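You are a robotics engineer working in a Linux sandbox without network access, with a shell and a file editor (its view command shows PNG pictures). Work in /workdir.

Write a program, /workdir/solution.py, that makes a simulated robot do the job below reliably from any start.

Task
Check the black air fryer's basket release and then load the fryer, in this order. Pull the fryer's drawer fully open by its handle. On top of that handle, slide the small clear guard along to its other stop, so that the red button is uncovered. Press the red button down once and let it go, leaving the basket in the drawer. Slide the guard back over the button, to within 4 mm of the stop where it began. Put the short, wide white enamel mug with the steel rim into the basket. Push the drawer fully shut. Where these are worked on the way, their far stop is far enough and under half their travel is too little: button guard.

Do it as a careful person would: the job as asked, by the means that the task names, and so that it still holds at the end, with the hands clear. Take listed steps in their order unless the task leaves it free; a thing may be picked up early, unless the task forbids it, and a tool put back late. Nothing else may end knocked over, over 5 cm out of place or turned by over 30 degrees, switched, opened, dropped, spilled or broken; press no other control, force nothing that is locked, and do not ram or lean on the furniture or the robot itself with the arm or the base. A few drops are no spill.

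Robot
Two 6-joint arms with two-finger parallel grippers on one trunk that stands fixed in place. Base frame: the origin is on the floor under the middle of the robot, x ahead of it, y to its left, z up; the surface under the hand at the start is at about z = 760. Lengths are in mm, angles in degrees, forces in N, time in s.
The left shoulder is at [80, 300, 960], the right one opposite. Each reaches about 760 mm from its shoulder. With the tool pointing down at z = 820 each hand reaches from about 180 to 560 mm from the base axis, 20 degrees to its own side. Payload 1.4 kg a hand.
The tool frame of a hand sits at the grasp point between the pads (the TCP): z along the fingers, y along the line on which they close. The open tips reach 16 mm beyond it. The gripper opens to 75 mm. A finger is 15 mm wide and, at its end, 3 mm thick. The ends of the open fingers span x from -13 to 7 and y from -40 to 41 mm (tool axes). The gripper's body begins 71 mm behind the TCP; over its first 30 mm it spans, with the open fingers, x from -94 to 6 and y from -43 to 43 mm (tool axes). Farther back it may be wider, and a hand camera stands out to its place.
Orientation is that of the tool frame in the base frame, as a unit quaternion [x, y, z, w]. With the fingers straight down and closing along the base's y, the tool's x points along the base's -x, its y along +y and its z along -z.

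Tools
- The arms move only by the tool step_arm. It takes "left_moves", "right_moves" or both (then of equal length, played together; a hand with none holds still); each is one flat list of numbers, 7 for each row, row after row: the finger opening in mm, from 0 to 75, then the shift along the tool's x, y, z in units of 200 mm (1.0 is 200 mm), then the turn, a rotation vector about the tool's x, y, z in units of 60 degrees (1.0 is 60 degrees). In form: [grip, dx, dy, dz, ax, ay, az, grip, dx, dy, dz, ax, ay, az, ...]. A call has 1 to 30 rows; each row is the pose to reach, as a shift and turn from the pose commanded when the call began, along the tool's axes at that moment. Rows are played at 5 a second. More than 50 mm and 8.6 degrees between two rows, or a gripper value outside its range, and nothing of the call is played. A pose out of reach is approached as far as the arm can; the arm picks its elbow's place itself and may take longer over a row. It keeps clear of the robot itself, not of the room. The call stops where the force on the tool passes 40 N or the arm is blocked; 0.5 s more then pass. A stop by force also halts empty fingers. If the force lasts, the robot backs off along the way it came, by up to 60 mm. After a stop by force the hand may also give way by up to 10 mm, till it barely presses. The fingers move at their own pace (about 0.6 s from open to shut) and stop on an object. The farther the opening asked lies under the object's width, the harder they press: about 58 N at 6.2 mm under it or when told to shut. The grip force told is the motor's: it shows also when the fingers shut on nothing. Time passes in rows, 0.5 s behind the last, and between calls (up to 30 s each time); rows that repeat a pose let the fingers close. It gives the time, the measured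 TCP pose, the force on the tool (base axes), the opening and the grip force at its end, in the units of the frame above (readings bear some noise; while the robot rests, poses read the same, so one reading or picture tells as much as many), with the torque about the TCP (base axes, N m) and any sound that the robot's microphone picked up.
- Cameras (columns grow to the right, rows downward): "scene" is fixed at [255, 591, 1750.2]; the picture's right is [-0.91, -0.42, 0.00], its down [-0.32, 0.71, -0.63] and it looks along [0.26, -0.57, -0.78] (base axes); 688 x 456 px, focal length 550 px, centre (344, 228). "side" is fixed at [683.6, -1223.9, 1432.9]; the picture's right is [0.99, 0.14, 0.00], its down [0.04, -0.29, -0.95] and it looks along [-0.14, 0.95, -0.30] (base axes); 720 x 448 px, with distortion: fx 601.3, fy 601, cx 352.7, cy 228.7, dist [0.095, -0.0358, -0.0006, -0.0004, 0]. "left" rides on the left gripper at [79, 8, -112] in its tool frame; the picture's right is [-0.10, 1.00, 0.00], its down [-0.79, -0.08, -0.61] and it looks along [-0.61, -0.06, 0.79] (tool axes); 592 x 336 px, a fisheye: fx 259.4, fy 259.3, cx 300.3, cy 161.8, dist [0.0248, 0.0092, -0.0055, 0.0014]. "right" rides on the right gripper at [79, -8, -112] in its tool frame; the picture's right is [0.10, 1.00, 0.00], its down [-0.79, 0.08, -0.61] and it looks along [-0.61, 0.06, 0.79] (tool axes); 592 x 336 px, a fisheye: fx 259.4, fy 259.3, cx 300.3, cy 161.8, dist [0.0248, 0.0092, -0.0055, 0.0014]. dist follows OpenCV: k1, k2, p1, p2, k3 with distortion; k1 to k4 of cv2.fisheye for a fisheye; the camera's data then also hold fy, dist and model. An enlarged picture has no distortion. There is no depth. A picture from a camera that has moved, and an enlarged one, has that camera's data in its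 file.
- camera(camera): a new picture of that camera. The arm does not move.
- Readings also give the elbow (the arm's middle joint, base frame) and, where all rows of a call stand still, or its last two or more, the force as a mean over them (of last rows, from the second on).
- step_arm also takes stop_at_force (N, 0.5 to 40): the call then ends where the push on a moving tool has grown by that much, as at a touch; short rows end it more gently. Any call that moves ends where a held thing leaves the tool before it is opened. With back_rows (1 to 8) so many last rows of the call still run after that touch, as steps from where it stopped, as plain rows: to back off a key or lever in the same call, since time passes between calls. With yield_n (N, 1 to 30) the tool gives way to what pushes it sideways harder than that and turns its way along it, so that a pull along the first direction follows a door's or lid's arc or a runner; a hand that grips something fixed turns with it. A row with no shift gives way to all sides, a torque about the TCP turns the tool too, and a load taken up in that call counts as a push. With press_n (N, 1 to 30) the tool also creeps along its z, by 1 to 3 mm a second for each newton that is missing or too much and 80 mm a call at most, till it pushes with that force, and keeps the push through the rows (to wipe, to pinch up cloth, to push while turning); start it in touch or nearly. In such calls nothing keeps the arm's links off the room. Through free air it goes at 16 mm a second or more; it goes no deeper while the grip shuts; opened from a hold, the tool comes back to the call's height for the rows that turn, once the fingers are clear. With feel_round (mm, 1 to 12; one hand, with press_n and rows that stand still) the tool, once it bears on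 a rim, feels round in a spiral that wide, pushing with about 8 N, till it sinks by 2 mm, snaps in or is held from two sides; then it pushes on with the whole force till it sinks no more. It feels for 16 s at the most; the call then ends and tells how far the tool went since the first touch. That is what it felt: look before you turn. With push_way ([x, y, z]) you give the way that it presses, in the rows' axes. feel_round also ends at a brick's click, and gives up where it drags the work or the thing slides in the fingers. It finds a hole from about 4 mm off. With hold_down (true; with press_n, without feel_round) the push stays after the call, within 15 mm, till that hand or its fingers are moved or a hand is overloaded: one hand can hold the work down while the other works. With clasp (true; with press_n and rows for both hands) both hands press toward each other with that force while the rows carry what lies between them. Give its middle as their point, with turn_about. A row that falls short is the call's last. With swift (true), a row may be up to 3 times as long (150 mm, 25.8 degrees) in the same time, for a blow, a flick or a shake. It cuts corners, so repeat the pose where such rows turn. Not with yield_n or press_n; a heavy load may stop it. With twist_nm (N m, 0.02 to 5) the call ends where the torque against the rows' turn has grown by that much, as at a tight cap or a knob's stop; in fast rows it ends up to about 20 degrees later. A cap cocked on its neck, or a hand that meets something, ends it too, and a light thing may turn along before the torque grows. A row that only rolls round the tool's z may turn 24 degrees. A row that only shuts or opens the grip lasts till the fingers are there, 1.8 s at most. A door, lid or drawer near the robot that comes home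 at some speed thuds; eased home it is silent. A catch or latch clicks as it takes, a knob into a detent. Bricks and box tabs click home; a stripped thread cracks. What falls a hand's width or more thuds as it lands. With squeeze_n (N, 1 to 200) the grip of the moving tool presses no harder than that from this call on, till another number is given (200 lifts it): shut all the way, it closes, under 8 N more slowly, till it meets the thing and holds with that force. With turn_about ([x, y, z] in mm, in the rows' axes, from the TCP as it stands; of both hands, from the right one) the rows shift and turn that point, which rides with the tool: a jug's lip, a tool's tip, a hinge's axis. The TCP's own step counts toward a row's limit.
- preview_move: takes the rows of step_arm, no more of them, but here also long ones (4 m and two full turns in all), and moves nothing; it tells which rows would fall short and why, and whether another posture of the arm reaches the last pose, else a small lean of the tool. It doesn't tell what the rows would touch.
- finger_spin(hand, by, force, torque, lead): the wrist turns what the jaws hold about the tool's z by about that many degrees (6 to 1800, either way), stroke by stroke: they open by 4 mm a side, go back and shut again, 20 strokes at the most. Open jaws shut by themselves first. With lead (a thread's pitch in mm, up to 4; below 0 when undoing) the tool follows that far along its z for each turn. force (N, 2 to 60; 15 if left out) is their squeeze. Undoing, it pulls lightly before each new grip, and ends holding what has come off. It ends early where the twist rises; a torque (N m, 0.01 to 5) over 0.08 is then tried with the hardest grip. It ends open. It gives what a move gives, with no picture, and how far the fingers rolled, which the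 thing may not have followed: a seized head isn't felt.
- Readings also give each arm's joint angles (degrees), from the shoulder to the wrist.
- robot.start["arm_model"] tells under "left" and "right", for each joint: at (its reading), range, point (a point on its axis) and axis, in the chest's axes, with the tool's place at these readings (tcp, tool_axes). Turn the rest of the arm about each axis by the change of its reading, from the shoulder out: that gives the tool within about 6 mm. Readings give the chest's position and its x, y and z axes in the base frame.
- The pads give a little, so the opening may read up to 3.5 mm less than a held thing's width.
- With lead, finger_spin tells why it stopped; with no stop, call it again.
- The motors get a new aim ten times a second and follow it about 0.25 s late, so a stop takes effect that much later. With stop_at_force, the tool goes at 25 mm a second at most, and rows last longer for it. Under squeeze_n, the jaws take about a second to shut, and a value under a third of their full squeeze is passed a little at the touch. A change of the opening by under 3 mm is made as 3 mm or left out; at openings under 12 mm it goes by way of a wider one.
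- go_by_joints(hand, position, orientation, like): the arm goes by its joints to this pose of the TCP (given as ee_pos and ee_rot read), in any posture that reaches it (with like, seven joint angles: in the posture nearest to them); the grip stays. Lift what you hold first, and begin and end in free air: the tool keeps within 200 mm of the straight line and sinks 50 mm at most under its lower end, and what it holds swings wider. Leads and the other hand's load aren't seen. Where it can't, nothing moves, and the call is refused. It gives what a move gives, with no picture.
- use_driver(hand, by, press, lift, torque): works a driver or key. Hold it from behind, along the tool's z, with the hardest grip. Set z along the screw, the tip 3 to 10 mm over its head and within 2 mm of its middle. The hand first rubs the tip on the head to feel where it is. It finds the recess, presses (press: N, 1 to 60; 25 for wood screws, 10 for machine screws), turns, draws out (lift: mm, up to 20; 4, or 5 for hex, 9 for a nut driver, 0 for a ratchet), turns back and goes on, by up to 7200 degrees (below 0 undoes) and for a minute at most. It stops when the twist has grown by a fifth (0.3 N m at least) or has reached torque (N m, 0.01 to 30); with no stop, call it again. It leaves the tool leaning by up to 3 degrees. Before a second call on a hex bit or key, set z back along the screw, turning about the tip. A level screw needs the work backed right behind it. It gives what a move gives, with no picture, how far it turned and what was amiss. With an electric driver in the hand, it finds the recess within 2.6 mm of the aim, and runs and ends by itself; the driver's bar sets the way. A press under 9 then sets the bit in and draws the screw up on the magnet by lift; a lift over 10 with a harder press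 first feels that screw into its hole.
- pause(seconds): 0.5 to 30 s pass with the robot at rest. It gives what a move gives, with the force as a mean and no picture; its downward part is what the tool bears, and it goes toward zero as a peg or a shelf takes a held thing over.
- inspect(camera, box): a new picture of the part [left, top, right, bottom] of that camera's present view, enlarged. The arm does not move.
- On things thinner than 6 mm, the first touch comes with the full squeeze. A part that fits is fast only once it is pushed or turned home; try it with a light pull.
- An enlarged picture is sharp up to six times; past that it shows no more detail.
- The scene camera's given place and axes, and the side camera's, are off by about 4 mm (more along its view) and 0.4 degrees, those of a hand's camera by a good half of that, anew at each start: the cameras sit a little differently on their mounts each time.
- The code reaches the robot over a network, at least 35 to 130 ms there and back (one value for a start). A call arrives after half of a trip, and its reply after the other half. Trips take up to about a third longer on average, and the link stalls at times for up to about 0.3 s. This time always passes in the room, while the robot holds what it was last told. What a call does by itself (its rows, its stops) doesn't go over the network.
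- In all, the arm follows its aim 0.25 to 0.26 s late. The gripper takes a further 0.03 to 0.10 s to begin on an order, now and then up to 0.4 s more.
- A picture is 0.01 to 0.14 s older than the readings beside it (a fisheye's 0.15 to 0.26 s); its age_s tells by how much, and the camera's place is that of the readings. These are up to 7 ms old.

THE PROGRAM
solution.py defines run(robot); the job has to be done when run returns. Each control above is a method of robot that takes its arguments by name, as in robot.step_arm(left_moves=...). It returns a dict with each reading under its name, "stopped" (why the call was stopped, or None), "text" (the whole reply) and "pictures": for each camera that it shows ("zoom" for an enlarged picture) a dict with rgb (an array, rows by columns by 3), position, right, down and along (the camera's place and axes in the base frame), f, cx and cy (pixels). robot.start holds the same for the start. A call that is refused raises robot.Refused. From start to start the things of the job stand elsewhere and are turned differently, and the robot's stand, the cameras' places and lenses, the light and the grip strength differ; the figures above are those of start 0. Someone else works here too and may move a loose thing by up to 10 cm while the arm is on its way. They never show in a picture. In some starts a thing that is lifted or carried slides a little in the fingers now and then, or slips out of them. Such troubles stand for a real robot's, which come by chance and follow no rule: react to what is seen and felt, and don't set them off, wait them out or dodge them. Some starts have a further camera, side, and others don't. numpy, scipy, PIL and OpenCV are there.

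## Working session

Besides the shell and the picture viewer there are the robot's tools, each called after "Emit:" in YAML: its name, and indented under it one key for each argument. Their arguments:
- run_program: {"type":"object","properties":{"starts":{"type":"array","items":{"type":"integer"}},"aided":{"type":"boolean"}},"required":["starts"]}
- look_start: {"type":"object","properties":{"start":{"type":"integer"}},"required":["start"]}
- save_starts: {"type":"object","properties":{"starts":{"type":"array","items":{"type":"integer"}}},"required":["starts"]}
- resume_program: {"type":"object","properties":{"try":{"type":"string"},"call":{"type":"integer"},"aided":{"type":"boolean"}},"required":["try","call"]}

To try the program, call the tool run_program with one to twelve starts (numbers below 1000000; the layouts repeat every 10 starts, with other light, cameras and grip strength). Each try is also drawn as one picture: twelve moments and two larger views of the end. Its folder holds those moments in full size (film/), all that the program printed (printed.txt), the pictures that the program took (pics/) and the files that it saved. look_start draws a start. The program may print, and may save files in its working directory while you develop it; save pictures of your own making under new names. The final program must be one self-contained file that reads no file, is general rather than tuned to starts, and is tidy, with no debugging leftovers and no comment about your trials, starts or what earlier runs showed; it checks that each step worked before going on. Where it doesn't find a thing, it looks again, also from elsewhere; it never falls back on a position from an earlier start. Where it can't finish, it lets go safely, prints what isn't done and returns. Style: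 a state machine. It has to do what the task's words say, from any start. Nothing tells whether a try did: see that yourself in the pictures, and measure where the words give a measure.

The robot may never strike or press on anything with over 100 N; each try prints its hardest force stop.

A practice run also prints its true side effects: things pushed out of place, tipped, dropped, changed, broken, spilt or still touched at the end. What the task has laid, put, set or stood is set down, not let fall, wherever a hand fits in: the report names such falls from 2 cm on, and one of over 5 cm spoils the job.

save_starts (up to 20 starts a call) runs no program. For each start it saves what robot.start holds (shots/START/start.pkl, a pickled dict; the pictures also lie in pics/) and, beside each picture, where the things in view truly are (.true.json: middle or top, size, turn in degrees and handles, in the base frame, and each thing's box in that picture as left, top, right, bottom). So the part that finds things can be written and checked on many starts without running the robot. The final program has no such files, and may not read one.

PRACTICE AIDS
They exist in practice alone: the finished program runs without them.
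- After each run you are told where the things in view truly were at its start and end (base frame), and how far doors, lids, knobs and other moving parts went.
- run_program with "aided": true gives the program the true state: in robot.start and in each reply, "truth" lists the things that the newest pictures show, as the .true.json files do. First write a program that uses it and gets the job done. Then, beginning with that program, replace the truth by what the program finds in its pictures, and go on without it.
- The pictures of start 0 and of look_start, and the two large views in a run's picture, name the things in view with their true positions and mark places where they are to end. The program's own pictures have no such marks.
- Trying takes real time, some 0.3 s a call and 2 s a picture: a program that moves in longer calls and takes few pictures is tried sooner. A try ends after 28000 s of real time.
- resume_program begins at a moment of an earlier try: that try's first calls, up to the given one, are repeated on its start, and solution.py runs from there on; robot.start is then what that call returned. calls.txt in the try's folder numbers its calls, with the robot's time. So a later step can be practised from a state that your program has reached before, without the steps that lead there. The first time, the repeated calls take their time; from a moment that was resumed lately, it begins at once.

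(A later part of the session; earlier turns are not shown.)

```bash
cd /workdir && cat src/g_job.py
```

```text
# ---------------------------------------------------------------- the job

STEPS = ["pull the drawer fully open", "slide the guard open", "press the red button",
         "slide the guard back", "put the mug into the basket", "push the drawer shut"]
NOTHING, DRAWER_OPEN, GUARD_OPEN, PRESSED, GUARD_BACK, LOADED, FINISHED = range(7)
PATIENCE = 5  # how often a state is tried
ASIDE = 70.0  # how far the drawer stays out while it makes room for the hand
PLAIN_RIM = 0.68  # a ring that shows this share of steel is surely the mug's rim


class Job:
    """A state machine: each state does one thing, checks it and returns the next state."""

    def __init__(self, robot):
        self.left, self.right = Arm(robot, "left"), Arm(robot, "right")
        self.fixed_cameras = [FixedCamera(robot, name) for name in ("scene", "side") if name in robot.start["pictures"]]
        self.progress = NOTHING
        self.visits = Counter()
        self.fryer = None  # the button's pose while the drawer is shut
        self.drawn = 0.0  # how far the drawer is out
        self.shut_guard_look = None
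        self.mug = None  # the rim's pose where the mug last stood, x towards its handle
        self.votes = None  # the scores for the way that handle points
        self.grasp = None  # where the left hand is to take it
        self.carrier = None  # the arm that has lifted the mug
        self.held = None  # the mug's pose in that hand

    @property
    def inward(self):
        return self.fryer.R[:, 0]

    @property
    def handle(self):
        return self.fryer.moved(-self.drawn * self.inward)

    @property
    def basket(self):
        return self.handle.nudged([BASKET_U, 0, BASKET_RIM_W, 0, 0, 0])

    # ------------------------------------------------------------ looking

    def viewpoints(self, lean):
        """Cameras that look at the table from ever more places."""
        yield from self.fixed_cameras
        for arm, bearings in ((self.right, (20, 60, -20)), (self.left, (-50, -10))):
            arm.fingers(75)
            for bearing in bearings:
                arm.come_over(Pose(arm.linkage.base + 220 * circle(bearing) + SAFE_Z * UP, tool_axes(bearing, lean)))
                yield arm
            self.park(arm)

    def sight_button(self, arm):
        """Anchor an arm roughly on the red button."""
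        seen = onto_button(arm.close_up(self.handle.p, 120), self.handle, 90)
        if seen is None:
            raise Trouble("the red button is not in sight")
        note('button', arm.hand, self.handle.local(seen.p))
        arm.anchor(seen, self.handle)

    def sight_top(self, edges=None):
        """Anchor the right arm on the handle's top. Returns the picture and the handle's pose in it."""
        if edges is None:
            edges = np.vstack([handle_edges(), button_edges()] + [catch_edges()] * int(self.drawn > 100))
        pic = self.right.close_up(self.handle.world([0, 0, -5]), 42)
        seen, share = fit_edges(pic, edges, search_edges(pic, edges, self.handle, 4)[0])
        note('sight', self.handle.local(seen.p), turn_of(self.handle.R.T @ seen.R), share)
        if share < 0.5:
            raise Trouble("the handle's top is not plainly seen")
        self.right.anchor(seen, self.handle)
        return pic, seen

    def sight_grip(self):
        """Anchor the left arm on the outline of the handle's grip."""
        pic = self.left.close_up(self.handle.world([-35, 16, -58]), 75)
        seen, _ = search_edges(pic, grip_edges(), self.handle, 22)
        seen, share = search_edges(pic, grip_edges(), seen, 7)
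        note('grip', self.handle.local(seen.p), turn_of(self.handle.R.T @ seen.R), share)
        if share < 0.45:
            raise Trouble("the handle's grip is not plainly seen")
        self.left.anchor(seen, self.handle)

    def look_at_guard(self):
        """Bring the right hand over the guard and tell how it looks."""
        right = self.right
        right.fingers(50)
        view = self.handle @ tip_at(-12, 24)
        if np.linalg.norm(right.pose.p - view.p) > 30:
            right.come_over(self.handle @ tip_at(-25, 40))
            self.sight_button(right)
            self.sight_top()
        right.go(view, 2)
        look = guard_sight(*self.sight_top())
        note('guard', look)
        return look

    def guard_is_open(self, look):
        return look.edge < 0.6 * self.shut_guard_look.edge and look.haze > self.shut_guard_look.haze + 0.15

    def guard_is_shut(self, look):
        return look.edge > 0.6 * self.shut_guard_look.edge and abs(look.slid - self.shut_guard_look.slid) < 2.0

    def sight_mug(self, arm, within):
        """Anchor an arm on the standing mug, which must be within so many mm of where it was seen."""
        _, place = steel_rim(arm.close_up(self.mug.p, 55 + within), self.mug.p, within)
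        pic = arm.close_up(place - 10 * UP, 90)
        rim, share = fit_rim(pic, Pose(place, np.eye(3)))
        note('rim', arm.hand, _, rim.p - self.mug.p, turn_of(rim.R), share)
        if share < 0.5 or abs(rim.p[2] - RIM_Z) > 28 or np.abs(rim.p - self.mug.p)[:2].max() > within + 5:
            raise Trouble("the mug is no longer where it was seen")
        self.votes = self.votes / 2 + handle_scores(pic, rim)
        note('votes', YAWS[self.votes.argmax()], self.votes.max(), YAWS[handle_scores(pic, rim).argmax()], handle_scores(pic, rim).max())
        standing = Pose([*rim.p[:2], RIM_Z], np.eye(3))
        arm.anchor(rim, standing)
        self.mug = Pose(arm.as_found(standing, 20).p, turn([0, 0, YAWS[self.votes.argmax()]]))

    def sight_held(self, arm):
        """Check that the mug hangs in the hand, and take note of how."""
        mug = arm.pose @ self.held
        rim, share = fit_rim(arm.close_up(mug.p, 70), mug, arm.pose.R[:, 1])
        note('held', mug.local(rim.p), turn_of(mug.R.T @ rim.R), share, arm.width, arm.pose.local(rim.p))
        if arm.width < 1.0:
            raise Trouble("the mug has slipped out of the fingers")
        if share > 0.3:
            self.held = arm.pose.inverse() @ rim

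    def sight_basket(self):
        """Anchor the left arm, which holds the mug, on the basket's rim; its height is known from the mug."""
        left, basket = self.left, self.basket
        balls = laden_balls(self.held)
        seen, share = fit_basket(left.close_up(basket.p, 135), basket, placed(left.pose, balls[balls[:, 2] > -70]))
        note('basket', basket.local(seen.p), turn_of(basket.R.T @ seen.R), share)
        if share < 0.28:
            raise Trouble("the basket's rim is not plainly seen")
        height = left.shift[2]
        left.anchor(seen, basket)
        left.shift[2] = height

    # ------------------------------------------------------------ motions

    def park(self, arm):
        bearing = 10 if arm is self.left else -45
        arm.unanchor()
        arm.come_over(Pose(arm.linkage.base + 280 * circle(bearing) + SAFE_Z * UP, tool_axes(bearing, 12)))

    def withdraw(self, arm):
        """Let go, back off along the fingers and park."""
        arm.follow([arm.reading], 5)
        arm.fingers(max(arm.grip, min(75.0, arm.width + 25)))
        back = arm.pose.moved(10 * UP - 55 * arm.pose.R[:, 2])
        if arm.pose.p[2] < SAFE_Z - 20 and arm.reaches(back):
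            arm.move(back, step=15)
        self.park(arm)

    def grasp_handle(self):
        right = self.right
        right.fingers(75)
        views = (self.handle @ tip_at(u, 25) for u in range(-60, -260, -10))
        right.come_over(next((view for view in views if right.reaches(view.moved(15 * self.inward))), self.handle))
        self.sight_button(right)
        self.sight_top()
        self.fryer = right.as_found(self.fryer)
        grasp = self.handle @ HANDLE_GRASP
        right.move(grasp.moved(-60 * self.inward + 70 * UP), grasp.moved(-45 * self.inward + 10 * UP))
        right.go(grasp, 2.5)
        right.fingers(0, squeeze=50)
        note('grasp', right.width)
        if not 31 < right.width < 39:
            raise Trouble("the fingers missed the handle")

    def release_handle(self):
        right = self.right
        right.bear(self.inward)
        right.fingers(62)
        right.move(right.pose.moved(-40 * self.inward + 10 * UP), right.pose.moved(-55 * self.inward + 80 * UP))

    def slide_guard(self, start, end, force):
        """Pinch the guard's sides and slide it from one stop to the other."""
        right, height = self.right, -1.0
        right.go(self.handle @ tip_at(-2 - start, 7), 1.5, step=8)
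        self.sight_top()
        for _ in range(4):
            right.settle((self.handle @ tip_at(-2 - start, height)).p, 0.9)
            right.fingers(0, squeeze=3 * force)
            note('pinch', right.width, self.handle.local(right.pose.world(FINGERTIP)))
            if 25 < right.width < 34.5:
                way = self.inward * np.sign(start - end)
                right.push(0.7 * GUARD_TRAVEL * way, 3)
                stalled = right.drag(way, 0.3 * GUARD_TRAVEL + 9, 2.5, force)
                note('slid', stalled, right.lead(way), right.width, self.handle.local(right.pose.world(FINGERTIP)))
                right.bear(way, 1)
                break
            height += 2.0 if right.width > 30 else -2.5
            right.fingers(50)
        right.fingers(50)
        right.push(22 * UP)

    def approach_mug(self, arm, grasp):
        arm.fingers(RIM_OPENING)
        arm.come_over(backed_off(grasp))
        self.sight_mug(arm, 60)

    def pick(self, arm, grasp):
        """Pinch the mug's rim and lift it a little."""
        self.held = grasp.inverse() @ self.mug
        arm.move(backed_off(grasp))
        arm.go(grasp.moved(-45 * grasp.R[:, 2]), 2.5)
        facing = self.mug.R
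        self.sight_mug(arm, 15)
        self.mug = Pose(self.mug.p, facing)
        arm.go(self.mug @ self.held.inverse(), 1.5, step=15)
        arm.fingers(0, squeeze=200)
        note('mug grip', arm.width)
        if not 1.0 < arm.width < 9:
            raise Trouble("the fingers missed the mug's rim")
        self.sight_held(arm)
        note('height', (arm.pose @ self.held).p[2] - RIM_Z)
        arm.shift = arm.shift + ((arm.pose @ self.held).p[2] - RIM_Z) * UP
        self.carrier = arm
        arm.go(arm.pose.moved(16 * UP), 3, step=6)
        arm.trail = [arm.command]

    def set_down(self, arm, floor):
        """Lower the held mug until its foot meets a floor, and let go."""
        self.sight_held(arm)
        least = arm.lead(-UP)
        for _ in range(14):
            mug, least = arm.pose @ self.held, min(least, arm.lead(-UP))
            foot = (mug.world(mug_balls()[:, :3])[:, 2] - mug_balls()[:, 3]).min()
            note('foot', foot - floor, arm.lead(-UP), arm.force)
            if foot < floor + 0.5 or arm.lead(-UP) > least + 18:
                break
            arm.push(-np.clip(0.6 * (foot - floor), 2, 8) * UP, 4)
        arm.fingers(24)
        self.carrier = None

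    def way_in(self):
        """The left hand's poses from the basket's floor upward."""
        gap, way = plan_loading(self.left, self.fryer, self.held)
        note('way', gap, *([way[0].p, heading(way[0].R[:, 2]), self.handle.local((way[0] @ self.held).p)] if way else []))
        if gap < 4:
            raise Trouble("the mug does not fit into the basket as it is held")
        return way

    # ------------------------------------------------------------ states

    def survey(self):
        for arm in (self.left, self.right):
            if self.visits["survey"] == 1:
                arm.calibrate()
            note('lens', arm.hand, arm.lens_error)
            self.park(arm)
        self.fryer = next(filter(None, (find_fryer(eye.picture()) for eye in self.viewpoints(lean=35))), None)
        if self.fryer is None:
            raise Trouble("the fryer was not found")
        note('fryer', self.fryer.p, heading(self.inward))
        return self.find_mug

    def find_mug(self):
        """Find the mug and the way its handle points, and see whether it has to be moved first."""
        self.park(self.left)
        self.park(self.right)
        table = (self.left.linkage.base + self.right.linkage.base) / 2 + [350, -130, RIM_Z]
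        best, found, self.votes = 0.45, None, np.zeros(len(YAWS))
        for eye in self.viewpoints(lean=12):
            guesses = [(1.0, found)] if best > PLAIN_RIM else find_rims(eye.picture(), table, 400)
            for guess in [guess for score, guess in guesses if score > 0.18]:
                pic = eye.close_up(guess - 25 * UP, 135)
                share, place = steel_rim(pic, guess, 80)
                note('guess', guess, share, place)
                same = found is not None and np.linalg.norm(place - found) < 35
                if best < min(share, PLAIN_RIM):
                    best, found, self.votes, same = share, np.r_[place[:2], RIM_Z], self.votes * same, True
                if same and share > 0.45:
                    self.votes += handle_scores(pic, Pose(place, np.eye(3)))
                    note('votes', YAWS[self.votes.argmax()], self.votes.max(), is_decided(self.votes))
                if best > PLAIN_RIM:
                    break
            if best > PLAIN_RIM and (is_decided(self.votes) or eye is self.left):
                break
        if found is None:
            raise Trouble("the mug was not found")
        self.park(self.left)
        self.mug = Pose(found, turn([0, 0, YAWS[self.votes.argmax()]]))
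        if self.drawn < DRAWER_TRAVEL and in_the_way(self.fryer, self.mug, 0):
            return self.move_mug
        self.grasp = loading_grasp(self.left, self.fryer, self.mug, 8)
        if self.grasp is None:
            return self.move_mug
        return self.open_drawer if self.drawn < DRAWER_TRAVEL or self.progress == NOTHING else self.take_mug

    def move_mug(self):
        """Set the mug down clear of the drawer, where the left hand can take it."""
        right = self.right
        self.park(right)
        for eye in self.viewpoints(lean=12):
            crowding = clutter(eye.picture(), self.mug)
            plan = plan_move(right, self.left, self.fryer, self.drawn, self.mug, crowding)
            if plan:
                break
            if self.drawn == DRAWER_TRAVEL and plan_move(right, self.left, self.fryer, ASIDE, self.mug, crowding):
                self.park(self.left)
                return self.make_room
        else:
            raise Trouble("there is no way to bring the mug to a better place")
        self.park(self.left)
        (grasp, goal), before = plan, self.mug.p
        note('move', self.mug.p, grasp.p, goal.p, heading(grasp.R[:, 2]))
        self.approach_mug(right, grasp)
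        if np.linalg.norm(self.mug.p - before) > 25:
            return self.move_mug
        self.pick(right, grasp.moved(self.mug.p - before))
        self.sight_held(right)
        right.go(goal.moved(16 * UP), 4, step=15)
        self.set_down(right, TABLE)
        right.move(backed_off(right.pose), step=15)
        return self.find_mug

    def make_room(self):
        """Push the drawer part way in for a while, since its handle hangs over the mug."""
        right, way = self.right, self.inward
        self.grasp_handle()
        shut = right.pose.p + self.drawn * way
        try:
            right.drag(way, self.drawn - ASIDE, 15, 20)
        finally:
            self.drawn = (shut - right.pose.p) @ way
        self.release_handle()
        return self.find_mug

    def open_drawer(self):
        right, way, attempt = self.right, -self.inward, self.visits["open_drawer"]
        self.grasp_handle()
        start = right.pose.p - self.drawn * way
        try:
            stuck = right.drag(way, 15, 3, 16)
            note('crack', stuck, right.lead(way), right.force)
            if not stuck and right.lead(way) < 14 + 2 * attempt:  # a harder pull is dragging the whole fryer
                right.drag(way, DRAWER_TRAVEL - 45 - (right.pose.p - start) @ way, 30, 20)
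                stuck = right.drag(way, 60, 3, 4 + 2 * attempt)
            note('pulled', stuck, (right.pose.p - start) @ self.fryer.R, right.lead(way), right.force)
        finally:
            self.drawn = min(DRAWER_TRAVEL, (right.pose.p - start) @ way)
        self.release_handle()
        if not stuck or self.drawn < DRAWER_TRAVEL - 5 * attempt:
            raise Trouble("the drawer did not come to its stop")
        self.drawn, self.progress = DRAWER_TRAVEL, max(self.progress, DRAWER_OPEN)
        return self.next_step()

    def open_guard(self):
        look = self.look_at_guard()
        self.shut_guard_look = self.shut_guard_look or look
        if self.guard_is_open(look):
            self.progress = GUARD_OPEN
            return self.hold_handle
        self.slide_guard(0, GUARD_TRAVEL, 3 + 2 * self.visits["open_guard"])
        return self.open_guard

    def hold_handle(self):
        """A press would tip the fryer and the guard would shove the drawer in, so the left hand holds the handle."""
        left, aside = self.left, self.handle.R[:, 1]
        if self.right.pose.p[2] < SAFE_Z - 20:
            self.right.move(self.handle @ tip_at(-12, 50), self.handle @ tip_at(-12, 60, -130))
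        left.fingers(56)
        left.come_over(self.handle @ SIDE_VIEW)
        self.sight_button(left)
        left.move(self.handle @ GRIP_VIEW)
        self.sight_grip()
        prop = self.handle @ HANDLE_PROP
        left.go(prop.moved(45 * aside), 3)
        left.go(prop, 3, step=10)
        left.bear(aside)
        left.fingers(0, squeeze=50)
        note('prop', left.width, self.handle.local(left.pose.p), left.force, self.handle.R.T @ (left.command.p - left.reading.p))
        if not 11 < left.width < 23:
            raise Trouble("the left hand missed the handle")
        left.bear(UP, 5)
        left.bear(-self.inward, 4)
        return self.press_button if self.progress == GUARD_OPEN else self.shut_guard

    def press_button(self):
        right = self.right
        if not self.guard_is_open(self.look_at_guard()):
            self.progress = DRAWER_OPEN
            raise Trouble("the guard covers the button")
        right.fingers(0, squeeze=30)
        right.go(self.handle @ tip_at(0, 10), 1.2, step=8)
        self.sight_top(np.vstack([handle_edges(), button_edges()]))
        right.settle((self.handle @ tip_at(0, 6)).p, 1.0)
        depth, right.clicked = 0.0, False
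        try:
            while depth < BUTTON_TRAVEL - 0.4 and right.lead(-UP) < 22:
                right.push(-3 * UP, 3)
                depth = button_depth(*self.sight_top(handle_edges()))
                note('press', depth, self.handle.local(right.pose.world(FINGERTIP)), right.lead(-UP), right.force)
            right.push(-2.5 * UP, 3)
        finally:
            if right.clicked or depth > 0.7 * BUTTON_TRAVEL:
                self.progress = PRESSED
        right.move(self.handle @ tip_at(-2, 24), step=12)
        if self.progress < PRESSED:
            raise Trouble("the button did not go down")
        return self.shut_guard

    def shut_guard(self):
        if self.guard_is_shut(self.look_at_guard()):
            self.progress = GUARD_BACK
            return self.free_handle
        self.slide_guard(GUARD_TRAVEL, 0, 3 + 2 * self.visits["shut_guard"])
        return self.shut_guard

    def free_handle(self):
        left = self.left
        self.park(self.right)
        left.bear(UP)
        left.bear(self.inward)
        left.fingers(56)
        left.move(left.pose.moved(65 * self.handle.R[:, 1] + 10 * UP), self.handle @ SIDE_VIEW.moved([0, 20, 0]))
        return self.find_mug

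    def take_mug(self):
        left = self.left
        self.park(self.right)
        self.approach_mug(left, self.grasp)
        grasp = loading_grasp(left, self.fryer, self.mug, 0)
        if grasp is None:
            self.park(left)
            return self.move_mug
        note('take', self.mug.p, grasp.p, heading(grasp.R[:, 2]))
        if fryer_gap(self.fryer, self.drawn, line(left.pose, backed_off(grasp)), hand_balls(RIM_OPENING)) < 20:
            left.move(left.aloft(left.pose), left.aloft(backed_off(grasp)))
        self.pick(left, grasp)
        return self.load_mug

    def load_mug(self):
        left = self.left
        self.sight_held(left)
        lifted = upward(left, left.pose, self.held, LIFTS + RIM_Z - (left.pose @ self.held).p[2])
        if lifted is None:
            raise Trouble("the mug cannot be lifted as it is held")
        left.move(*lifted, step=20)
        left.settle(lifted[-1].p, 10)
        left.as_found(self.mug)
        self.sight_held(left)
        view = short_of(self.way_in()[-1], 55)
        note('carry', fryer_gap(self.fryer, self.drawn, line(left.pose, view), laden_balls(self.held)), left.droop)
        if fryer_gap(self.fryer, self.drawn, line(left.pose, view), laden_balls(self.held)) < 15:
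            raise Trouble("the mug is not clear of the drawer")
        left.travel(view)
        self.sight_held(left)
        self.sight_basket()
        way = self.way_in()
        for pose in way[:0:-1]:
            left.go(pose, 2.5, step=10)
        self.set_down(left, self.handle.p[2] + BASKET_FLOOR_W)
        left.move(*way[1:], step=15)
        return self.check_basket

    def check_basket(self):
        """Look whether the mug is in the basket."""
        left = self.left
        bearing = heading(self.basket.p - left.linkage.base)
        left.come_over(left.aloft(Pose(self.basket.p - 60 * circle(bearing), tool_axes(bearing, 30))))
        area = pale_area(left.picture(), self.basket.p, 85)
        note('pale', area)
        self.park(left)
        if area < 1000:
            return self.find_mug
        self.progress = LOADED
        return self.shut_drawer

    def shut_drawer(self):
        right, way = self.right, self.inward
        self.grasp_handle()
        shut, right.clicked = right.pose.p + self.drawn * way, False
        try:
            right.drag(way, self.drawn - 50, 30, 20)
            limit = 12 + 4 * self.visits["shut_drawer"]
            while not right.clicked and right.lead(way) < limit and (right.pose.p - shut) @ way < 6:
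                right.push(3 * way, 3)
            right.bear(way, max(9, right.lead(way)))
            note('pushed', right.clicked, (right.pose.p - shut) @ self.fryer.R, right.lead(way), right.force)
        finally:
            self.drawn = max(0.0, (shut - right.pose.p) @ way)
        self.release_handle()
        if not right.clicked and self.drawn > 6:
            raise Trouble("the drawer did not go home")
        self.progress = FINISHED
        self.park(right)
        return None

    def put_back(self):
        """Carry the held mug back the way it came and stand it on the table."""
        arm = self.carrier
        arm.follow(arm.trail[::-1])
        self.set_down(arm, TABLE)
        return self.recover

    def recover(self):
        """Get the hands clear and take the job up again at the first step that is not done."""
        if self.carrier and self.carrier.width > 1.0 and self.visits["put_back"] < PATIENCE:
            return self.put_back
        self.carrier = None
        self.withdraw(self.right)
        self.withdraw(self.left)
        if self.fryer is not None and self.progress < FINISHED:
            sights = (find_drawer(eye.picture(), self.fryer) for eye in self.viewpoints(lean=35))
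            drawn = next((drawn for drawn in sights if drawn is not None), self.drawn)
            note('drawer', drawn, self.drawn)
            if abs(drawn - self.drawn) > 20:
                self.drawn = drawn
        return self.next_step()

    def next_step(self):
        if self.progress == NOTHING and self.drawn < 20:
            self.drawn = 0.0
            return self.survey
        if self.progress < LOADED and self.drawn < DRAWER_TRAVEL:
            return self.open_drawer
        return [self.open_drawer, self.open_guard, self.hold_handle, self.hold_handle,
                self.check_basket, self.shut_drawer, None][self.progress]


def run(robot):
    job = Job(robot)
    state, given_up = job.survey, False
    while state and job.visits["recover"] < 3 * PATIENCE:
        name = state.__name__
        job.visits[name] += 1
        if state not in (job.recover, job.put_back):
            if given_up:
                break
            if job.visits[name] > (3 if state in (job.find_mug, job.check_basket) else 1) * PATIENCE:
                state, given_up = job.recover, True
                continue
        note('==', name)
        try:
            state = state()
        except (Trouble, robot.Refused) as trouble:
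            print(f"{name}: {trouble}")
            note('TROUBLE', trouble)
            state = job.recover
    if job.progress < FINISHED:
        print("Not done: " + "; ".join(STEPS[job.progress:]))
```

```bash
cd /workdir && cat src/e_arm.py src/c_find.py
```

```text
# ---------------------------------------------------------------- the arms

JOINTS = [0, 1, 3, 4, 5, 6]
FINGERTIP = np.array([5.0, 0.0, 16.0])
SAG = 10.0  # about how far a hand hangs below its reading
MOST_LEAD = 27.0  # how far a command may get ahead of a hand that does not follow


def blend(a, b, share):
    return Pose(a.p + share * (b.p - a.p), a.R @ turn(share * turn_of(a.R.T @ b.R)))


def apart(a, b):
    """Distance and angle between two poses."""
    return np.linalg.norm(b.p - a.p), np.linalg.norm(turn_of(a.R.T @ b.R))


class Linkage:
    """The kinematics of one arm."""

    def __init__(self, start, hand):
        model = start["arm_model"][hand]
        chest = Pose(start["chest position"], np.transpose(start["chest axes"]))
        self.home = np.array(model["at"])[JOINTS]
        self.points = chest.world(np.array(model["point"])[JOINTS])
        self.axes = np.array([unit(chest.R @ model["axis"][j]) for j in JOINTS])
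        self.tool = Pose(chest.world(model["tcp"]), turn(turn_of(chest.R @ np.transpose(model["tool_axes"]))))
        self.low, self.high = (np.array(model["range"])[JOINTS] + [4, -4]).T
        self.low[2] = 27.0  # the controller does not stretch the elbow any farther
        self.base = self.points[0] * [1, 1, 0]

    def chain(self, angles):
        """The tool's pose, and a point and the axis of each joint."""
        body, points, axes = Pose(np.zeros(3), np.eye(3)), [], []
        turns = turn(self.axes * (angles - self.home)[:, None])
        for point, axis, spin in zip(self.points, self.axes, turns):
            points.append(body.world(point))
            axes.append(body.R @ axis)
            body = Pose(body.world(point - spin @ point), body.R @ spin)
        return Pose(body.world(self.tool.p), body.R @ self.tool.R), np.array(points), np.array(axes)

    def angles(self, pose):
        """The joint angles for a pose, or None where it is out of reach."""
        angles = self.home.copy()
        angles[0] += heading(pose.p - 200 * pose.R[:, 2] - self.base) * np.sign(self.axes[0, 2])
        for _ in range(20):
            now, points, axes = self.chain(angles)
            miss = np.r_[pose.p - now.p, 3 * turn_of(pose.R @ now.R.T)]
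            if np.linalg.norm(miss) < 0.3:
                return angles
            rates = np.c_[np.radians(np.cross(axes, now.p - points)), 3 * axes].T
            step = np.linalg.solve(rates.T @ rates + 0.02 * np.eye(6), rates.T @ miss)
            angles = np.clip(angles + step / max(1.0, np.abs(step).max() / 25), self.low, self.high)
        return None

    def reaches(self, pose):
        return self.angles(pose) is not None

    def sweep(self, start, goal):
        """Poses from start to goal along which all joints turn evenly."""
        a, b = self.angles(start), self.angles(goal)
        count = int(np.abs(b - (self.home if a is None else a)).max() / 4) + 2
        shares = (1 - np.cos(np.linspace(0, np.pi, count + 1)[1:])) / 2
        if a is None:
            return [blend(start, goal, share) for share in shares]
        return [self.chain(a + share * (b - a))[0] for share in shares]


class FixedCamera:
    def __init__(self, robot, name):
        self.robot, self.name = robot, name

    def picture(self):
        return self.robot.camera(camera=self.name)["pictures"][self.name]

    def close_up(self, place, radius):
        box = box_around(self.robot.start["pictures"][self.name], place, radius)
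        return self.robot.inspect(camera=self.name, box=box)["pictures"]["zoom"]


class Arm:
    """One arm with its camera.

    The readings come from the motors and are some millimetres and degrees off.
    anchor() takes that error from the sight of a known thing; from then on all
    poses and pictures are corrected by it.
    """

    def __init__(self, robot, hand):
        self.robot, self.hand = robot, hand
        self.linkage = Linkage(robot.start, hand)
        self.clicked = False
        self.trail = []  # the poses commanded of late
        self.take(robot.start)
        self.command, self.grip = self.reading, 75.0
        self.unanchor()
        lens = robot.start["pictures"][hand]
        self.lens = dict(lens, position=self.reading.local(lens["position"]),
                         **{axis: lens[axis] @ self.reading.R for axis in ("right", "down", "along")})
        self.lens_error = np.zeros(3)

    def take(self, reply):
        self.reading = Pose(reply[self.hand + "_ee_pos"], Rotation.from_quat(reply[self.hand + "_ee_rot"]).as_matrix())
        self.force = np.array(reply[self.hand + "_ft_force"], float)
        self.width = float(reply[self.hand + "_width"])
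        self.clicked |= "click" in str(reply.get("heard"))

    @property
    def pose(self):
        return Pose(self.reading.p - self.shift, self.tilt.T @ self.reading.R)

    def as_read(self, pose):
        return Pose(pose.p + self.shift, self.tilt @ pose.R)

    def reaches(self, pose):
        return self.linkage.reaches(self.as_read(pose))

    def anchor(self, seen, known):
        """Correct the readings so that a thing seen at one pose comes to lie at its known one."""
        now = self.pose
        self.shift = self.reading.p - known.world(seen.local(now.p))
        self.tilt = self.reading.R @ (known.R @ seen.R.T @ now.R).T

    def unanchor(self):
        self.shift, self.tilt = SAG * UP, np.eye(3)
        self.droop = 0.0  # how far the reading has lately stayed below the command

    def as_found(self, pose, own_error=0.0):
        """Trust the readings again on the level, but for so many mm. Returns where that puts the thing anchored on."""
        level = self.shift * [1, 1, 0]
        level *= max(0.0, 1 - own_error / (np.linalg.norm(level) + 1e-9))
        self.shift = self.shift - level
        return pose.moved(level)

    def play(self, commands, **options):
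        """Command these poses, a row each. Returns why the arm stopped short, or None."""
        for first in range(0, len(commands), 30):
            part, start = commands[first:first + 30], self.command
            rows = [np.r_[self.grip, start.local(pose.p) / 200, turn_of(start.R.T @ pose.R) / 60] for pose in part]
            reply = self.robot.step_arm(**{self.hand + "_moves": np.ravel(rows).tolist()}, **options)
            self.take(reply)
            self.command = self.reading if reply["stopped"] else part[-1]
            self.trail += part[:1 + np.argmin([apart(pose, self.command)[0] for pose in part])]
            if reply["stopped"]:
                return reply["stopped"]
        return None

    def follow(self, commands, step=40.0):
        """Go through the commanded poses in straight lines, at most step mm to a row."""
        rows, last = [], self.command
        for pose in commands:
            distance, angle = apart(last, pose)
            count = int(max(distance / step, angle / min(8.0, 1 + step / 3))) + 1
            rows += [blend(last, pose, (i + 1) / count) for i in range(count)]
            last = pose
        stop = self.play(rows)
        if stop:
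            raise Trouble(f"the {self.hand} arm was stopped: {stop}")

    def command_for(self, pose):
        """The command that brings the hand to a pose, leaning a little if the arm cannot reach it otherwise."""
        exact = self.as_read(pose).moved(self.droop * UP)
        across = np.cross(unit((exact.p - self.linkage.base) * [1, 1, 0]), UP)
        for lean in (0, 3, -3, 6, -6, 9, -9):
            command = Pose(exact.p, turn(lean * across) @ exact.R)
            if self.linkage.reaches(command):
                return command
        raise Trouble(f"the {self.hand} arm cannot reach")

    def move(self, *poses, step=30.0):
        self.follow([self.command_for(pose) for pose in poses], step)

    def travel(self, pose):
        self.follow(self.linkage.sweep(self.command, self.command_for(pose)))

    def aloft(self, pose):
        """The pose raised above the open drawer, and drawn in or leaning as far as the arm needs for that."""
        inward = unit((self.linkage.base - pose.p) * [1, 1, 0])
        forward = np.cross(UP, inward)
        for back, lean in sorted(product(range(0, 301, 20), range(0, 41, 5)), key=lambda way: way[0] + 4 * way[1]):
            raised = Pose(pose.p + max(0.0, SAFE_Z - pose.p[2]) * UP + back * inward, turn(lean * forward) @ pose.R)
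            if self.reaches(raised):
                return raised
        raise Trouble(f"the {self.hand} arm cannot reach")

    def come_over(self, pose):
        """Go to a pose by way of the free air above the things."""
        if np.linalg.norm((pose.p - self.pose.p)[:2]) > 80:
            if self.pose.p[2] < SAFE_Z - 20:
                self.move(self.aloft(self.pose))
            self.travel(self.aloft(pose))
        self.move(pose)

    def push(self, shift, step=10.0):
        """Shift the command, whatever the hand is lagging."""
        self.follow([self.command.moved(shift)], step)

    def settle(self, place, within):
        """Work the TCP onto a place against the joints' friction."""
        gain = 0.7
        for _ in range(10):
            miss = place - self.pose.p
            if np.linalg.norm(miss) < within:
                self.droop = max(0.0, (self.droop + self.lead(UP)) / 2)
                break
            before, room = self.reading.p, MOST_LEAD - self.lead(unit(miss))
            if room < 1:
                break
            self.push(unit(miss) * min(gain * np.linalg.norm(miss), room))
            stuck = (self.reading.p - before) @ unit(miss) < 0.25 * np.linalg.norm(miss)
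            gain = min(1.3, 1.4 * gain) if stuck else 0.6

    def go(self, pose, within=1.5, step=20.0):
        self.move(pose, step=step)
        self.settle(pose.p, within)

    def lead(self, way):
        """How far the command is ahead of the hand along a way."""
        return (self.command.p - self.reading.p) @ way

    def bear(self, way, lead=0.0):
        """Set that lead; the soft joints turn it into a push of some 1.3 N per mm."""
        self.push(way * (lead - self.lead(way)), 5)

    def drag(self, way, distance, stride, extra):
        """Draw what the hand holds along a way, up to a distance or until it stalls.

        It has stalled when the lead has grown by extra mm. Returns whether it did.
        """
        start, least = self.pose.p, np.inf
        while (self.pose.p - start) @ way < distance:
            before = self.pose.p
            self.push(stride * way, min(stride, 12))
            if (self.pose.p - before) @ way > 0.6 * stride:
                least = min(least + 0.5, self.lead(way))
            if self.lead(way) > min(least, 7) + extra:
                return True
        return False

    def fingers(self, opening, squeeze=None):
        self.grip = float(opening)
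        self.play([self.command] * (7 if squeeze else 4), **({"squeeze_n": squeeze} if squeeze else {}))

    def corrected(self, pic):
        now, back = self.pose, self.tilt.T
        return dict(pic, position=now.world(self.reading.local(pic["position"]) + self.lens_error),
                    **{axis: back @ pic[axis] for axis in ("right", "down", "along")})

    def picture(self):
        return self.corrected(self.robot.camera(camera=self.hand)["pictures"][self.hand])

    def close_up(self, place, radius):
        """An enlarged picture of what lies within a radius of a place."""
        box = box_around(self.lens, self.pose.local(place), radius)
        return self.corrected(self.robot.inspect(camera=self.hand, box=box)["pictures"]["zoom"])

    def calibrate(self):
        """Take the camera's true seat on the hand from where the open fingertips show."""
        tips = self.pose.world([[5.6, s * (self.width / 2 + 2.1), 16] for s in (-1, 1)])
        pic = self.close_up(self.pose.world(FINGERTIP), 55)
        seen = [find_fingertip(pic, tip) for tip in tips]
        if all(tip is not None for tip in seen):
            error = least_squares(lambda x: (project(pic, tips - x) - seen).ravel(), np.zeros(3)).x
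            if np.linalg.norm(error) < 15:
                self.lens_error += error @ self.pose.R

# ---------------------------------------------------------------- finding the fryer

def body_points():
    """Points on the fryer's egg-shaped body, in its own axes."""
    profile = PchipInterpolator([-190, -170, -135, -85, -25, 25, 65, 90, 105],
                                [96, 122, 138, 142.7, 141.3, 130.4, 111.5, 79.6, 32.6])
    ring = circle(np.arange(0, 360, 8.0)) * [1, 0.94, 0]
    return np.vstack([[BODY_U, 0, w] + profile(w) * ring for w in np.linspace(-190, 105, 28)])


def find_fryer(pic):
    """The button's pose, from a red patch with the black body behind it, or None."""
    dark = -40 * np.log(grey(pic) + 15)
    body, normals = body_points(), circle(np.arange(0, 360, 5.0))[:, :2]

    def outline(x):
        pixels = project(pic, Pose([x[0], x[1], BUTTON_Z], turn([0, 0, x[2]])).world(body))
        return pixels[(pixels @ normals.T).argmax(0)]

    def score(x):
        at = outline(x)
        found, trust = steepest(lambda pixels: sample(dark, pixels), at, normals, 4)
        return np.mean(trust * inside(pic, at) * np.exp(-((found - at) ** 2).sum(1) / 8))

    guesses = []
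    for pixel, area in red_spots(pic):
        x, y, z = at_height(pic, pixel, BUTTON_Z - 1.5)
        if 250 < x < 900 and abs(y) < 600 and 25 < area / scale_at(pic, [x, y, z]) ** 2 < 800:
            guesses += [np.array([x, y, yaw]) for yaw in np.arange(-80, 81, 2.0)]
    if not guesses:
        return None
    guess = best = max(guesses, key=score)
    for reach in (5, 3):
        at = outline(best)
        found, trust = steepest(lambda pixels: sample(dark, pixels), at, normals, reach)
        trust *= inside(pic, at)
        best = least_squares(lambda x: np.r_[trust * ((outline(x) - found) * normals).sum(1), x[:2] - guess[:2]],
                             best, loss="soft_l1").x
    return Pose([best[0], best[1], BUTTON_Z], turn([0, 0, best[2]])) if score(best) > 0.22 else None


def find_drawer(pic, fryer):
    """How far the drawer is out, from a red patch on the button's track, or None."""
    for pixel, area in red_spots(pic):
        place = at_height(pic, pixel, BUTTON_Z - 1.5)
        u, v, _ = fryer.local(place)
        if -DRAWER_TRAVEL - 35 < u < 35 and abs(v) < 35 and 25 < area / scale_at(pic, place) ** 2 < 800:
            return np.clip(-u, 0, DRAWER_TRAVEL)
    return None
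```

```bash
cd /workdir && cat src/f_plan.py; cat zz_scen.py; cat ed.py; cat src/z_dev.py
```

```text
# ---------------------------------------------------------------- planning

# Poses of the hands in the handle's axes.
HANDLE_GRASP = Pose([-38, 0, -56], tool_axes(0, 60))
HANDLE_PROP = Pose([-42.5, 5, -75], tool_axes(-90, 80, -13))
SIDE_VIEW = Pose([-30, 80, 62], tool_axes(-90, 56))
GRIP_VIEW = Pose([-48, 68, -38], tool_axes(-90, 80))
OVER_BUTTON = tool_axes(0, 30)

LIFTS = np.arange(40, 251, 30)  # heights above the table on the way up over the handle
RIM_OPENING = 44.0


def tip_at(u, w, v=0.0):
    """The right hand's pose with its fingertips at a place over the handle."""
    return Pose([u, v, w] - OVER_BUTTON @ FINGERTIP, OVER_BUTTON)


def hand_balls(opening):
    """The hand as balls in its own axes: x, y, z and a radius."""
    finger = [(0, 12, 2, 4), (-3, 0, 3, 5), (2, -15, 5, 5), (-16, -15, 4, 5), (1, -35, 8, 7), (-30, -35, 6, 6),
              (0, -55, 12, 8), (-30, -55, 12, 8), (-55, -55, 10, 8), (-72, -57, 10, 8), (-90, -58, 10, 8)]
    balls = [(x, s * (opening / 2 + out), z, r) for s in (-1, 1) for x, z, out, r in finger]
    balls += [(x, y, z, 11) for x in (-4, -30, -58, -84) for y in (-33, -11, 11, 33) for z in (-80, -92)]
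    balls += [(-44, 0, z, 31) for z in (-115, -145, -175, -205)]
    balls += [(x, 0, -125, 8) for x in (0, 20, 40, 60)] + [(88, 0, -123, 22)]
    return np.array(balls, float)


def mug_balls():
    """The mug as balls, from the middle of its rim, with x towards its handle."""
    wall = [(*36 * way[:2], z, 5.5) for way in circle(np.arange(0, 360, 30.0)) for z in (-4, -38, -71)]
    handle = [(56, 0, -14, 7), (64, 0, -24, 7), (64, 0, -42, 7), (54, 0, -56, 7)]
    return np.array(wall + handle + [(0, 0, -38, 38)], float)


def placed(pose, balls):
    return np.c_[pose.world(balls[:, :3]), balls[:, 3]]


def laden_balls(held):
    """The hand and the mug that it holds; held is the mug's pose in the hand's axes."""
    return np.vstack([hand_balls(4.0), placed(held, mug_balls())])


def beyond(a, b):
    """Signed distance to the region where both a and b are negative."""
    return np.hypot(np.maximum(a, 0), np.maximum(b, 0)) + np.minimum(np.maximum(a, b), 0)


def fryer_gap(fryer, drawn, poses, balls):
    """The least gap between balls that ride along some poses and the fryer with its drawer drawn out."""
    balls = np.vstack([placed(pose, balls) for pose in poses])
    u, v, w = (fryer.local(balls[:, :3]) + [drawn, 0, 0]).T
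    r, angle = np.hypot(u - BASKET_U, v), np.abs(np.arctan2(v, BASKET_U - u))
    inner = np.interp(w, [BASKET_FLOOR_W, BASKET_RIM_W], [88, 95])
    gaps = [beyond(np.maximum(inner - r, r - 107), w - BASKET_RIM_W),
            beyond(np.maximum(np.abs(r - 121.5) - 21.5, (angle - np.radians(56)) * r), w + 7),
            beyond(np.maximum(np.abs(u) - 22, np.abs(v) - 21), np.abs(w + 11) - 18),
            beyond(np.maximum(np.abs(u + 36) - 20, np.abs(v) - 19), np.abs(w + 53) - 43),
            beyond(np.hypot(u - BODY_U - drawn, v) - 95, w - 65) - 47]
    return float((np.min(gaps, axis=0) - balls[:, 3]).min())


def stand_gap(pose, balls):
    """The least gap between balls at a pose and the robot's own stand, a slab that bears the arms' pillars."""
    x, y, z, r = placed(pose, balls).T
    return float((np.minimum(beyond(x - STAND_X, z - STAND_Z), np.hypot(x - 60, np.abs(y) - 300) - 45) - r).min())


def mug_gap(mug, radius, poses, balls):
    """The least gap between balls that ride along some poses and the room within a radius of a standing mug."""
    balls = np.vstack([placed(pose, balls) for pose in poses])
    d = balls[:, :3] - mug.p
    return float((beyond(np.hypot(d[:, 0], d[:, 1]) - radius, d[:, 2]) - balls[:, 3]).min())


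def line(start, end):
    return [blend(start, end, share) for share in np.linspace(0, 1, int(apart(start, end)[0] / 20) + 2)]


def backed_off(grasp):
    """The pose from which the hand looks at the mug before it closes in."""
    return grasp.moved(15 * UP - 75 * grasp.R[:, 2])


def short_of(pose, distance):
    """A pose a little higher, and drawn back on the level."""
    return pose.moved(25 * UP - distance * unit(pose.R[:, 2] * [1, 1, 0]))


def rim_grasps(arm, fryer, drawn, mug, leans, spare):
    """Poses that pinch the mug's rim away from its handle with so many mm to spare, the handiest first."""
    bearing = heading(mug.p - arm.linkage.base)
    options = []
    for lean, skew, side in product(leans, range(-60, 61, 10), (-1, 1)):
        axes = tool_axes(bearing + skew, lean)
        outward = side * axes[:, 1]
        from_handle = abs(wrap(heading(outward) - heading(mug.R[:, 0])))
        if from_handle > 45:
            cost = abs(skew) / 10 + max(0, 70 - from_handle) / 5
            options.append((cost, Pose(mug.p + (MUG_RADIUS - 0.7) * outward - GRASP_DEPTH * UP, axes)))
    for _, grasp in sorted(options, key=lambda option: option[0]):
        view = backed_off(grasp)
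        clear = min(stand_gap(arm.as_read(pose), hand_balls(RIM_OPENING)) for pose in (grasp, view)) > 22 + spare
        if clear and arm.reaches(grasp.moved(spare * circle(bearing) + 20 * UP)) and arm.reaches(view):
            way = line(arm.aloft(view), view) + line(view, grasp)
            if fryer_gap(fryer, drawn, way, hand_balls(RIM_OPENING)) > 17 + spare:
                yield grasp


def upward(arm, pose, held, heights):
    """Poses that raise the held mug straight up, leaning forward no more than the arm needs; or None."""
    poses, least = [], 0
    forward = unit((pose.R[:, 2] - pose.R[:, 0]) * [1, 1, 0])
    for height in heights:
        raised = pose.moved(height * UP)
        middle = (raised @ held).world([0, 0, -MUG_HEIGHT / 2])
        for least in range(least, 41, 4):
            spin = turn(least * np.cross(forward, UP))
            leaning = Pose(middle + spin @ (raised.p - middle), spin @ raised.R)
            if arm.reaches(leaning.moved(6 * forward)):
                poses.append(leaning)
                break
        else:
            return None
    return poses


def plan_loading(arm, fryer, held):
    """The least gap on the way up from where the held mug stands best in the basket, and that way."""
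    balls, hand = laden_balls(held), held.inverse()
    bottom = fryer.world([BASKET_U - DRAWER_TRAVEL, 0, BASKET_FLOOR_W + MUG_HEIGHT])
    straight = heading(bottom - arm.linkage.base) - heading(hand.R[:, 2] - hand.R[:, 0])
    options = []
    for skew in range(-45, 46, 5):
        upright = Pose(bottom, turn([0, 0, straight + skew])) @ hand
        poses = [upright.moved(fryer.R @ [u, v, 0]) for u, v in product(range(-24, 25, 4), repeat=2)]
        options.append(max(((fryer_gap(fryer, DRAWER_TRAVEL, [pose], balls), pose) for pose in poses),
                           key=lambda option: option[0]))
    best = -np.inf, None
    for gap, pose in sorted(options, key=lambda option: -option[0]):
        way = gap > best[0] and upward(arm, pose, held, np.arange(0, 176, 25))
        if way and apart(way[0], pose)[1] < 5:
            best = max(best, (fryer_gap(fryer, DRAWER_TRAVEL, way, balls), way), key=lambda option: option[0])
    return best


def loading_grasp(arm, fryer, mug, spare):
    """The best grasp for taking a mug to the open basket, or None."""
    best = 8, None
    for grasp in islice(rim_grasps(arm, fryer, DRAWER_TRAVEL, mug, (22, 28), spare), 10):
        held = grasp.inverse() @ mug
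        way = upward(arm, grasp, held, LIFTS)
        if way and fryer_gap(fryer, DRAWER_TRAVEL, way, laden_balls(held)) > 12 + spare:
            gap, _ = plan_loading(arm, fryer, held)
            if gap > best[0] + 1:
                best = gap, grasp
    return best[1]


def in_the_way(fryer, mug, spare):
    """Whether the drawer, or a hand that works on it, would come too near a mug."""
    handles = [fryer.moved(-drawn * fryer.R[:, 0]) for drawn in np.arange(0, DRAWER_TRAVEL + 46, 20)]
    hands = [handle @ HANDLE_GRASP for handle in handles]
    hands += [fryer @ HANDLE_PROP.moved([-DRAWER_TRAVEL, v, 0]) for v in (0, 30, 60)]
    gaps = [fryer_gap(fryer, drawn, [mug], mug_balls()) for drawn in np.linspace(0, DRAWER_TRAVEL, 12)]
    return mug_gap(mug, 72 + spare, hands, hand_balls(60)) < 16 or min(gaps) < 15 + spare


def plan_move(right, left, fryer, drawn, mug, crowding):
    """The right hand's grasp on the mug and its pose at a free spot where the mug stands better, or None."""
    grasps, hand = list(islice(rim_grasps(right, fryer, drawn, mug, (8, 20), 8), 12)), hand_balls(RIM_OPENING)
    if not grasps:
        return None
    least_gap = min(12, fryer_gap(fryer, drawn, [mug], mug_balls()) - 1)

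    def can_carry(grasp, goal):
        way = line(grasp, goal) + line(goal, backed_off(goal)) + line(backed_off(goal), goal.moved(200 * UP))
        return (right.reaches(goal.moved(30 * UP)) and right.reaches(backed_off(goal))
                and min(fryer_gap(fryer, drawn, way, hand), *(stand_gap(pose, hand) for pose in way)) > 25)

    options = []
    for x, y in product(range(-300, 301, 20), repeat=2):
        spot = mug.p + [x, y, 0]
        if (np.hypot(x, y) > 35 and np.linalg.norm((spot - left.linkage.base)[:2]) < 580 and crowding(spot[None]) < 0.05
                and fryer_gap(fryer, DRAWER_TRAVEL, [Pose(spot, mug.R)], np.array([[0, 0, -30, 90.0]])) > 0):
            cost = np.hypot(x, y) + 300 * (crowding(np.linspace(mug.p, spot, 12)) > 0.1)
            options += [(cost + 5 * (25 - spare) + abs(spin), spare, Pose(spot, turn([0, 0, spin]) @ mug.R))
                        for spare, spin in ((25, 0), (14, 0), (14, 45), (14, -45))]
    for _, spare, place in sorted(options, key=lambda option: option[0])[:500]:
        if not in_the_way(fryer, place, 12) and fryer_gap(fryer, drawn, line(mug, place), mug_balls()) > least_gap:
            plans = ((grasp, place @ mug.inverse() @ grasp) for grasp in grasps)
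            plan = next((plan for plan in plans if can_carry(*plan)), None)
            if plan and loading_grasp(left, fryer, place, spare):
                return plan
    return None

# ---- dev only: test the recovery paths by making mishaps of my own
SC={}
def layout(start):
    c=things(start)['enamel mug']['centre']
    M=[(286,-230),(459,-97),(281,-230),(331,-221),(354,-318),(380,-175),(343,-131),(409,-181),(243,-164),(392,-163)]
    return int(np.argmin([np.hypot(c[0]-x,c[1]-y) for x,y in M]))
_plan_move=plan_move
def plan_move(right,left,fryer,drawn,mug,crowding):
    if SC.get('put') is not None and not SC.get('done'):
        SC['done']=1; g=next(rim_grasps(right,fryer,drawn,mug,(8,),8)); return g,g.moved(np.r_[SC['put'],RIM_Z]-mug.p)
    return _plan_move(right,left,fryer,drawn,mug,crowding)
_find=Job.find_mug
def find_mug(self):
    r=_find(self)
    if SC.get('put') is not None and self.progress==NOTHING: return self.open_drawer if SC.get('done') else self.move_mug
    return r
Job.find_mug=find_mug
_held=Job.sight_held
def sight_held(self,arm):
    if arm is self.left:
        SC['n']=SC.get('n',0)+1
        if SC['n']==SC.get('drop'):
            note('DROP'); arm.fingers(14); arm.fingers(0,squeeze=200)
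        if SC['n']==SC.get('slide'):
            note('SLIDE'); arm.fingers(0,squeeze=SC['sq']); arm.fingers(0,squeeze=200)
    return _held(self,arm)
Job.sight_held=sight_held
_run2=run
def run(robot):
    SC.clear(); SC.update(SCEN.get(layout(robot.start),{})); _run2(robot)
def sub(f,a,b):
    f='/workdir/src/'+f; s=open(f).read(); assert s.count(a)==1,(f,s.count(a),a); open(f,'w').write(s.replace(a,b))
def between(f,a,b,new):
    f='/workdir/src/'+f; s=open(f).read(); i=s.index(a); j=s.index(b,i) if b else len(s); open(f,'w').write(s[:i]+new+s[j:])

import pickle, io, contextlib, traceback, sys
LOG=[]; OUT=[]; LAST={}
def fmt(x):
    if isinstance(x,(tuple,list)): return '('+' '.join(fmt(y) for y in x)+')'
    if isinstance(x,np.ndarray): return np.array2string(x,precision=1,suppress_small=True,max_line_width=200)
    if isinstance(x,(float,np.floating)): return f'{x:.2f}'
    return str(x)
def note(*a):
    T=LAST.get('T',{}); st=''
    if T: st=' || '+' '.join(str(T.get(k,{}).get('now')) for k in('air fryer drawer','button guard','basket release button'))+' '+str(T.get('basket release button',{}).get('centre'))+' '+str([T.get('enamel mug',{}).get(k) for k in('centre','tilt')])
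    OUT.append(f'{len(LOG):3d} '+' '.join(fmt(x) for x in a)+(st if st!=LAST.get('st') else '')); LAST['st']=st
def things(o):
    t=o.get('truth') or []
    return {x['name']:x for x in (t if isinstance(t,list) else t['things'])}
def truemug(o):
    t=things(o)['enamel mug']; R=turn([0,0,t['yaw']]); return Pose(np.r_[t['centre'][:2],RIM_Z]-14.5*R[:,0],R)
def boxat(p,X,r):
    h=r*scale_at(p,X); H,W=p['rgb'].shape[:2]; c=np.clip(project(p,X),h,[W-h,H-h]); return np.r_[c-h,c+h].astype(int).tolist()
class Spy:
    def __init__(s,r): s._r=r; s.start=r.start; s.Refused=r.Refused; LOG.append(('start',dict(r.start)))
    def __getattr__(s,n):
        f=getattr(s._r,n)
        def g(**k):
            o=f(**k); fr=sys._getframe(1); names=[]
            while fr: names.append(fr.f_code.co_name); fr=fr.f_back
            d=dict(o); d['args']=k; d['stack']=names[:7]; LOG.append((str(len(LOG)),d))
            LAST.setdefault('T',{}).update(things(o))
            if o.get('stopped'): note('STOP',o['stopped'])
            for l in o['text'].split('\n'):
                if 'sound' in l.lower() or 'heard' in l.lower(): note('SOUND',l[:150])
            return o
        return g
_run=run
def run(robot):
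    try: _run(Spy(robot))
    except Exception:
        OUT.append(traceback.format_exc()); print(traceback.format_exc()[-400:])
    finally:
        open('out.txt','w').write('\n'.join(OUT)+'\n'); pickle.dump(LOG,open('log.pkl','wb'))
```

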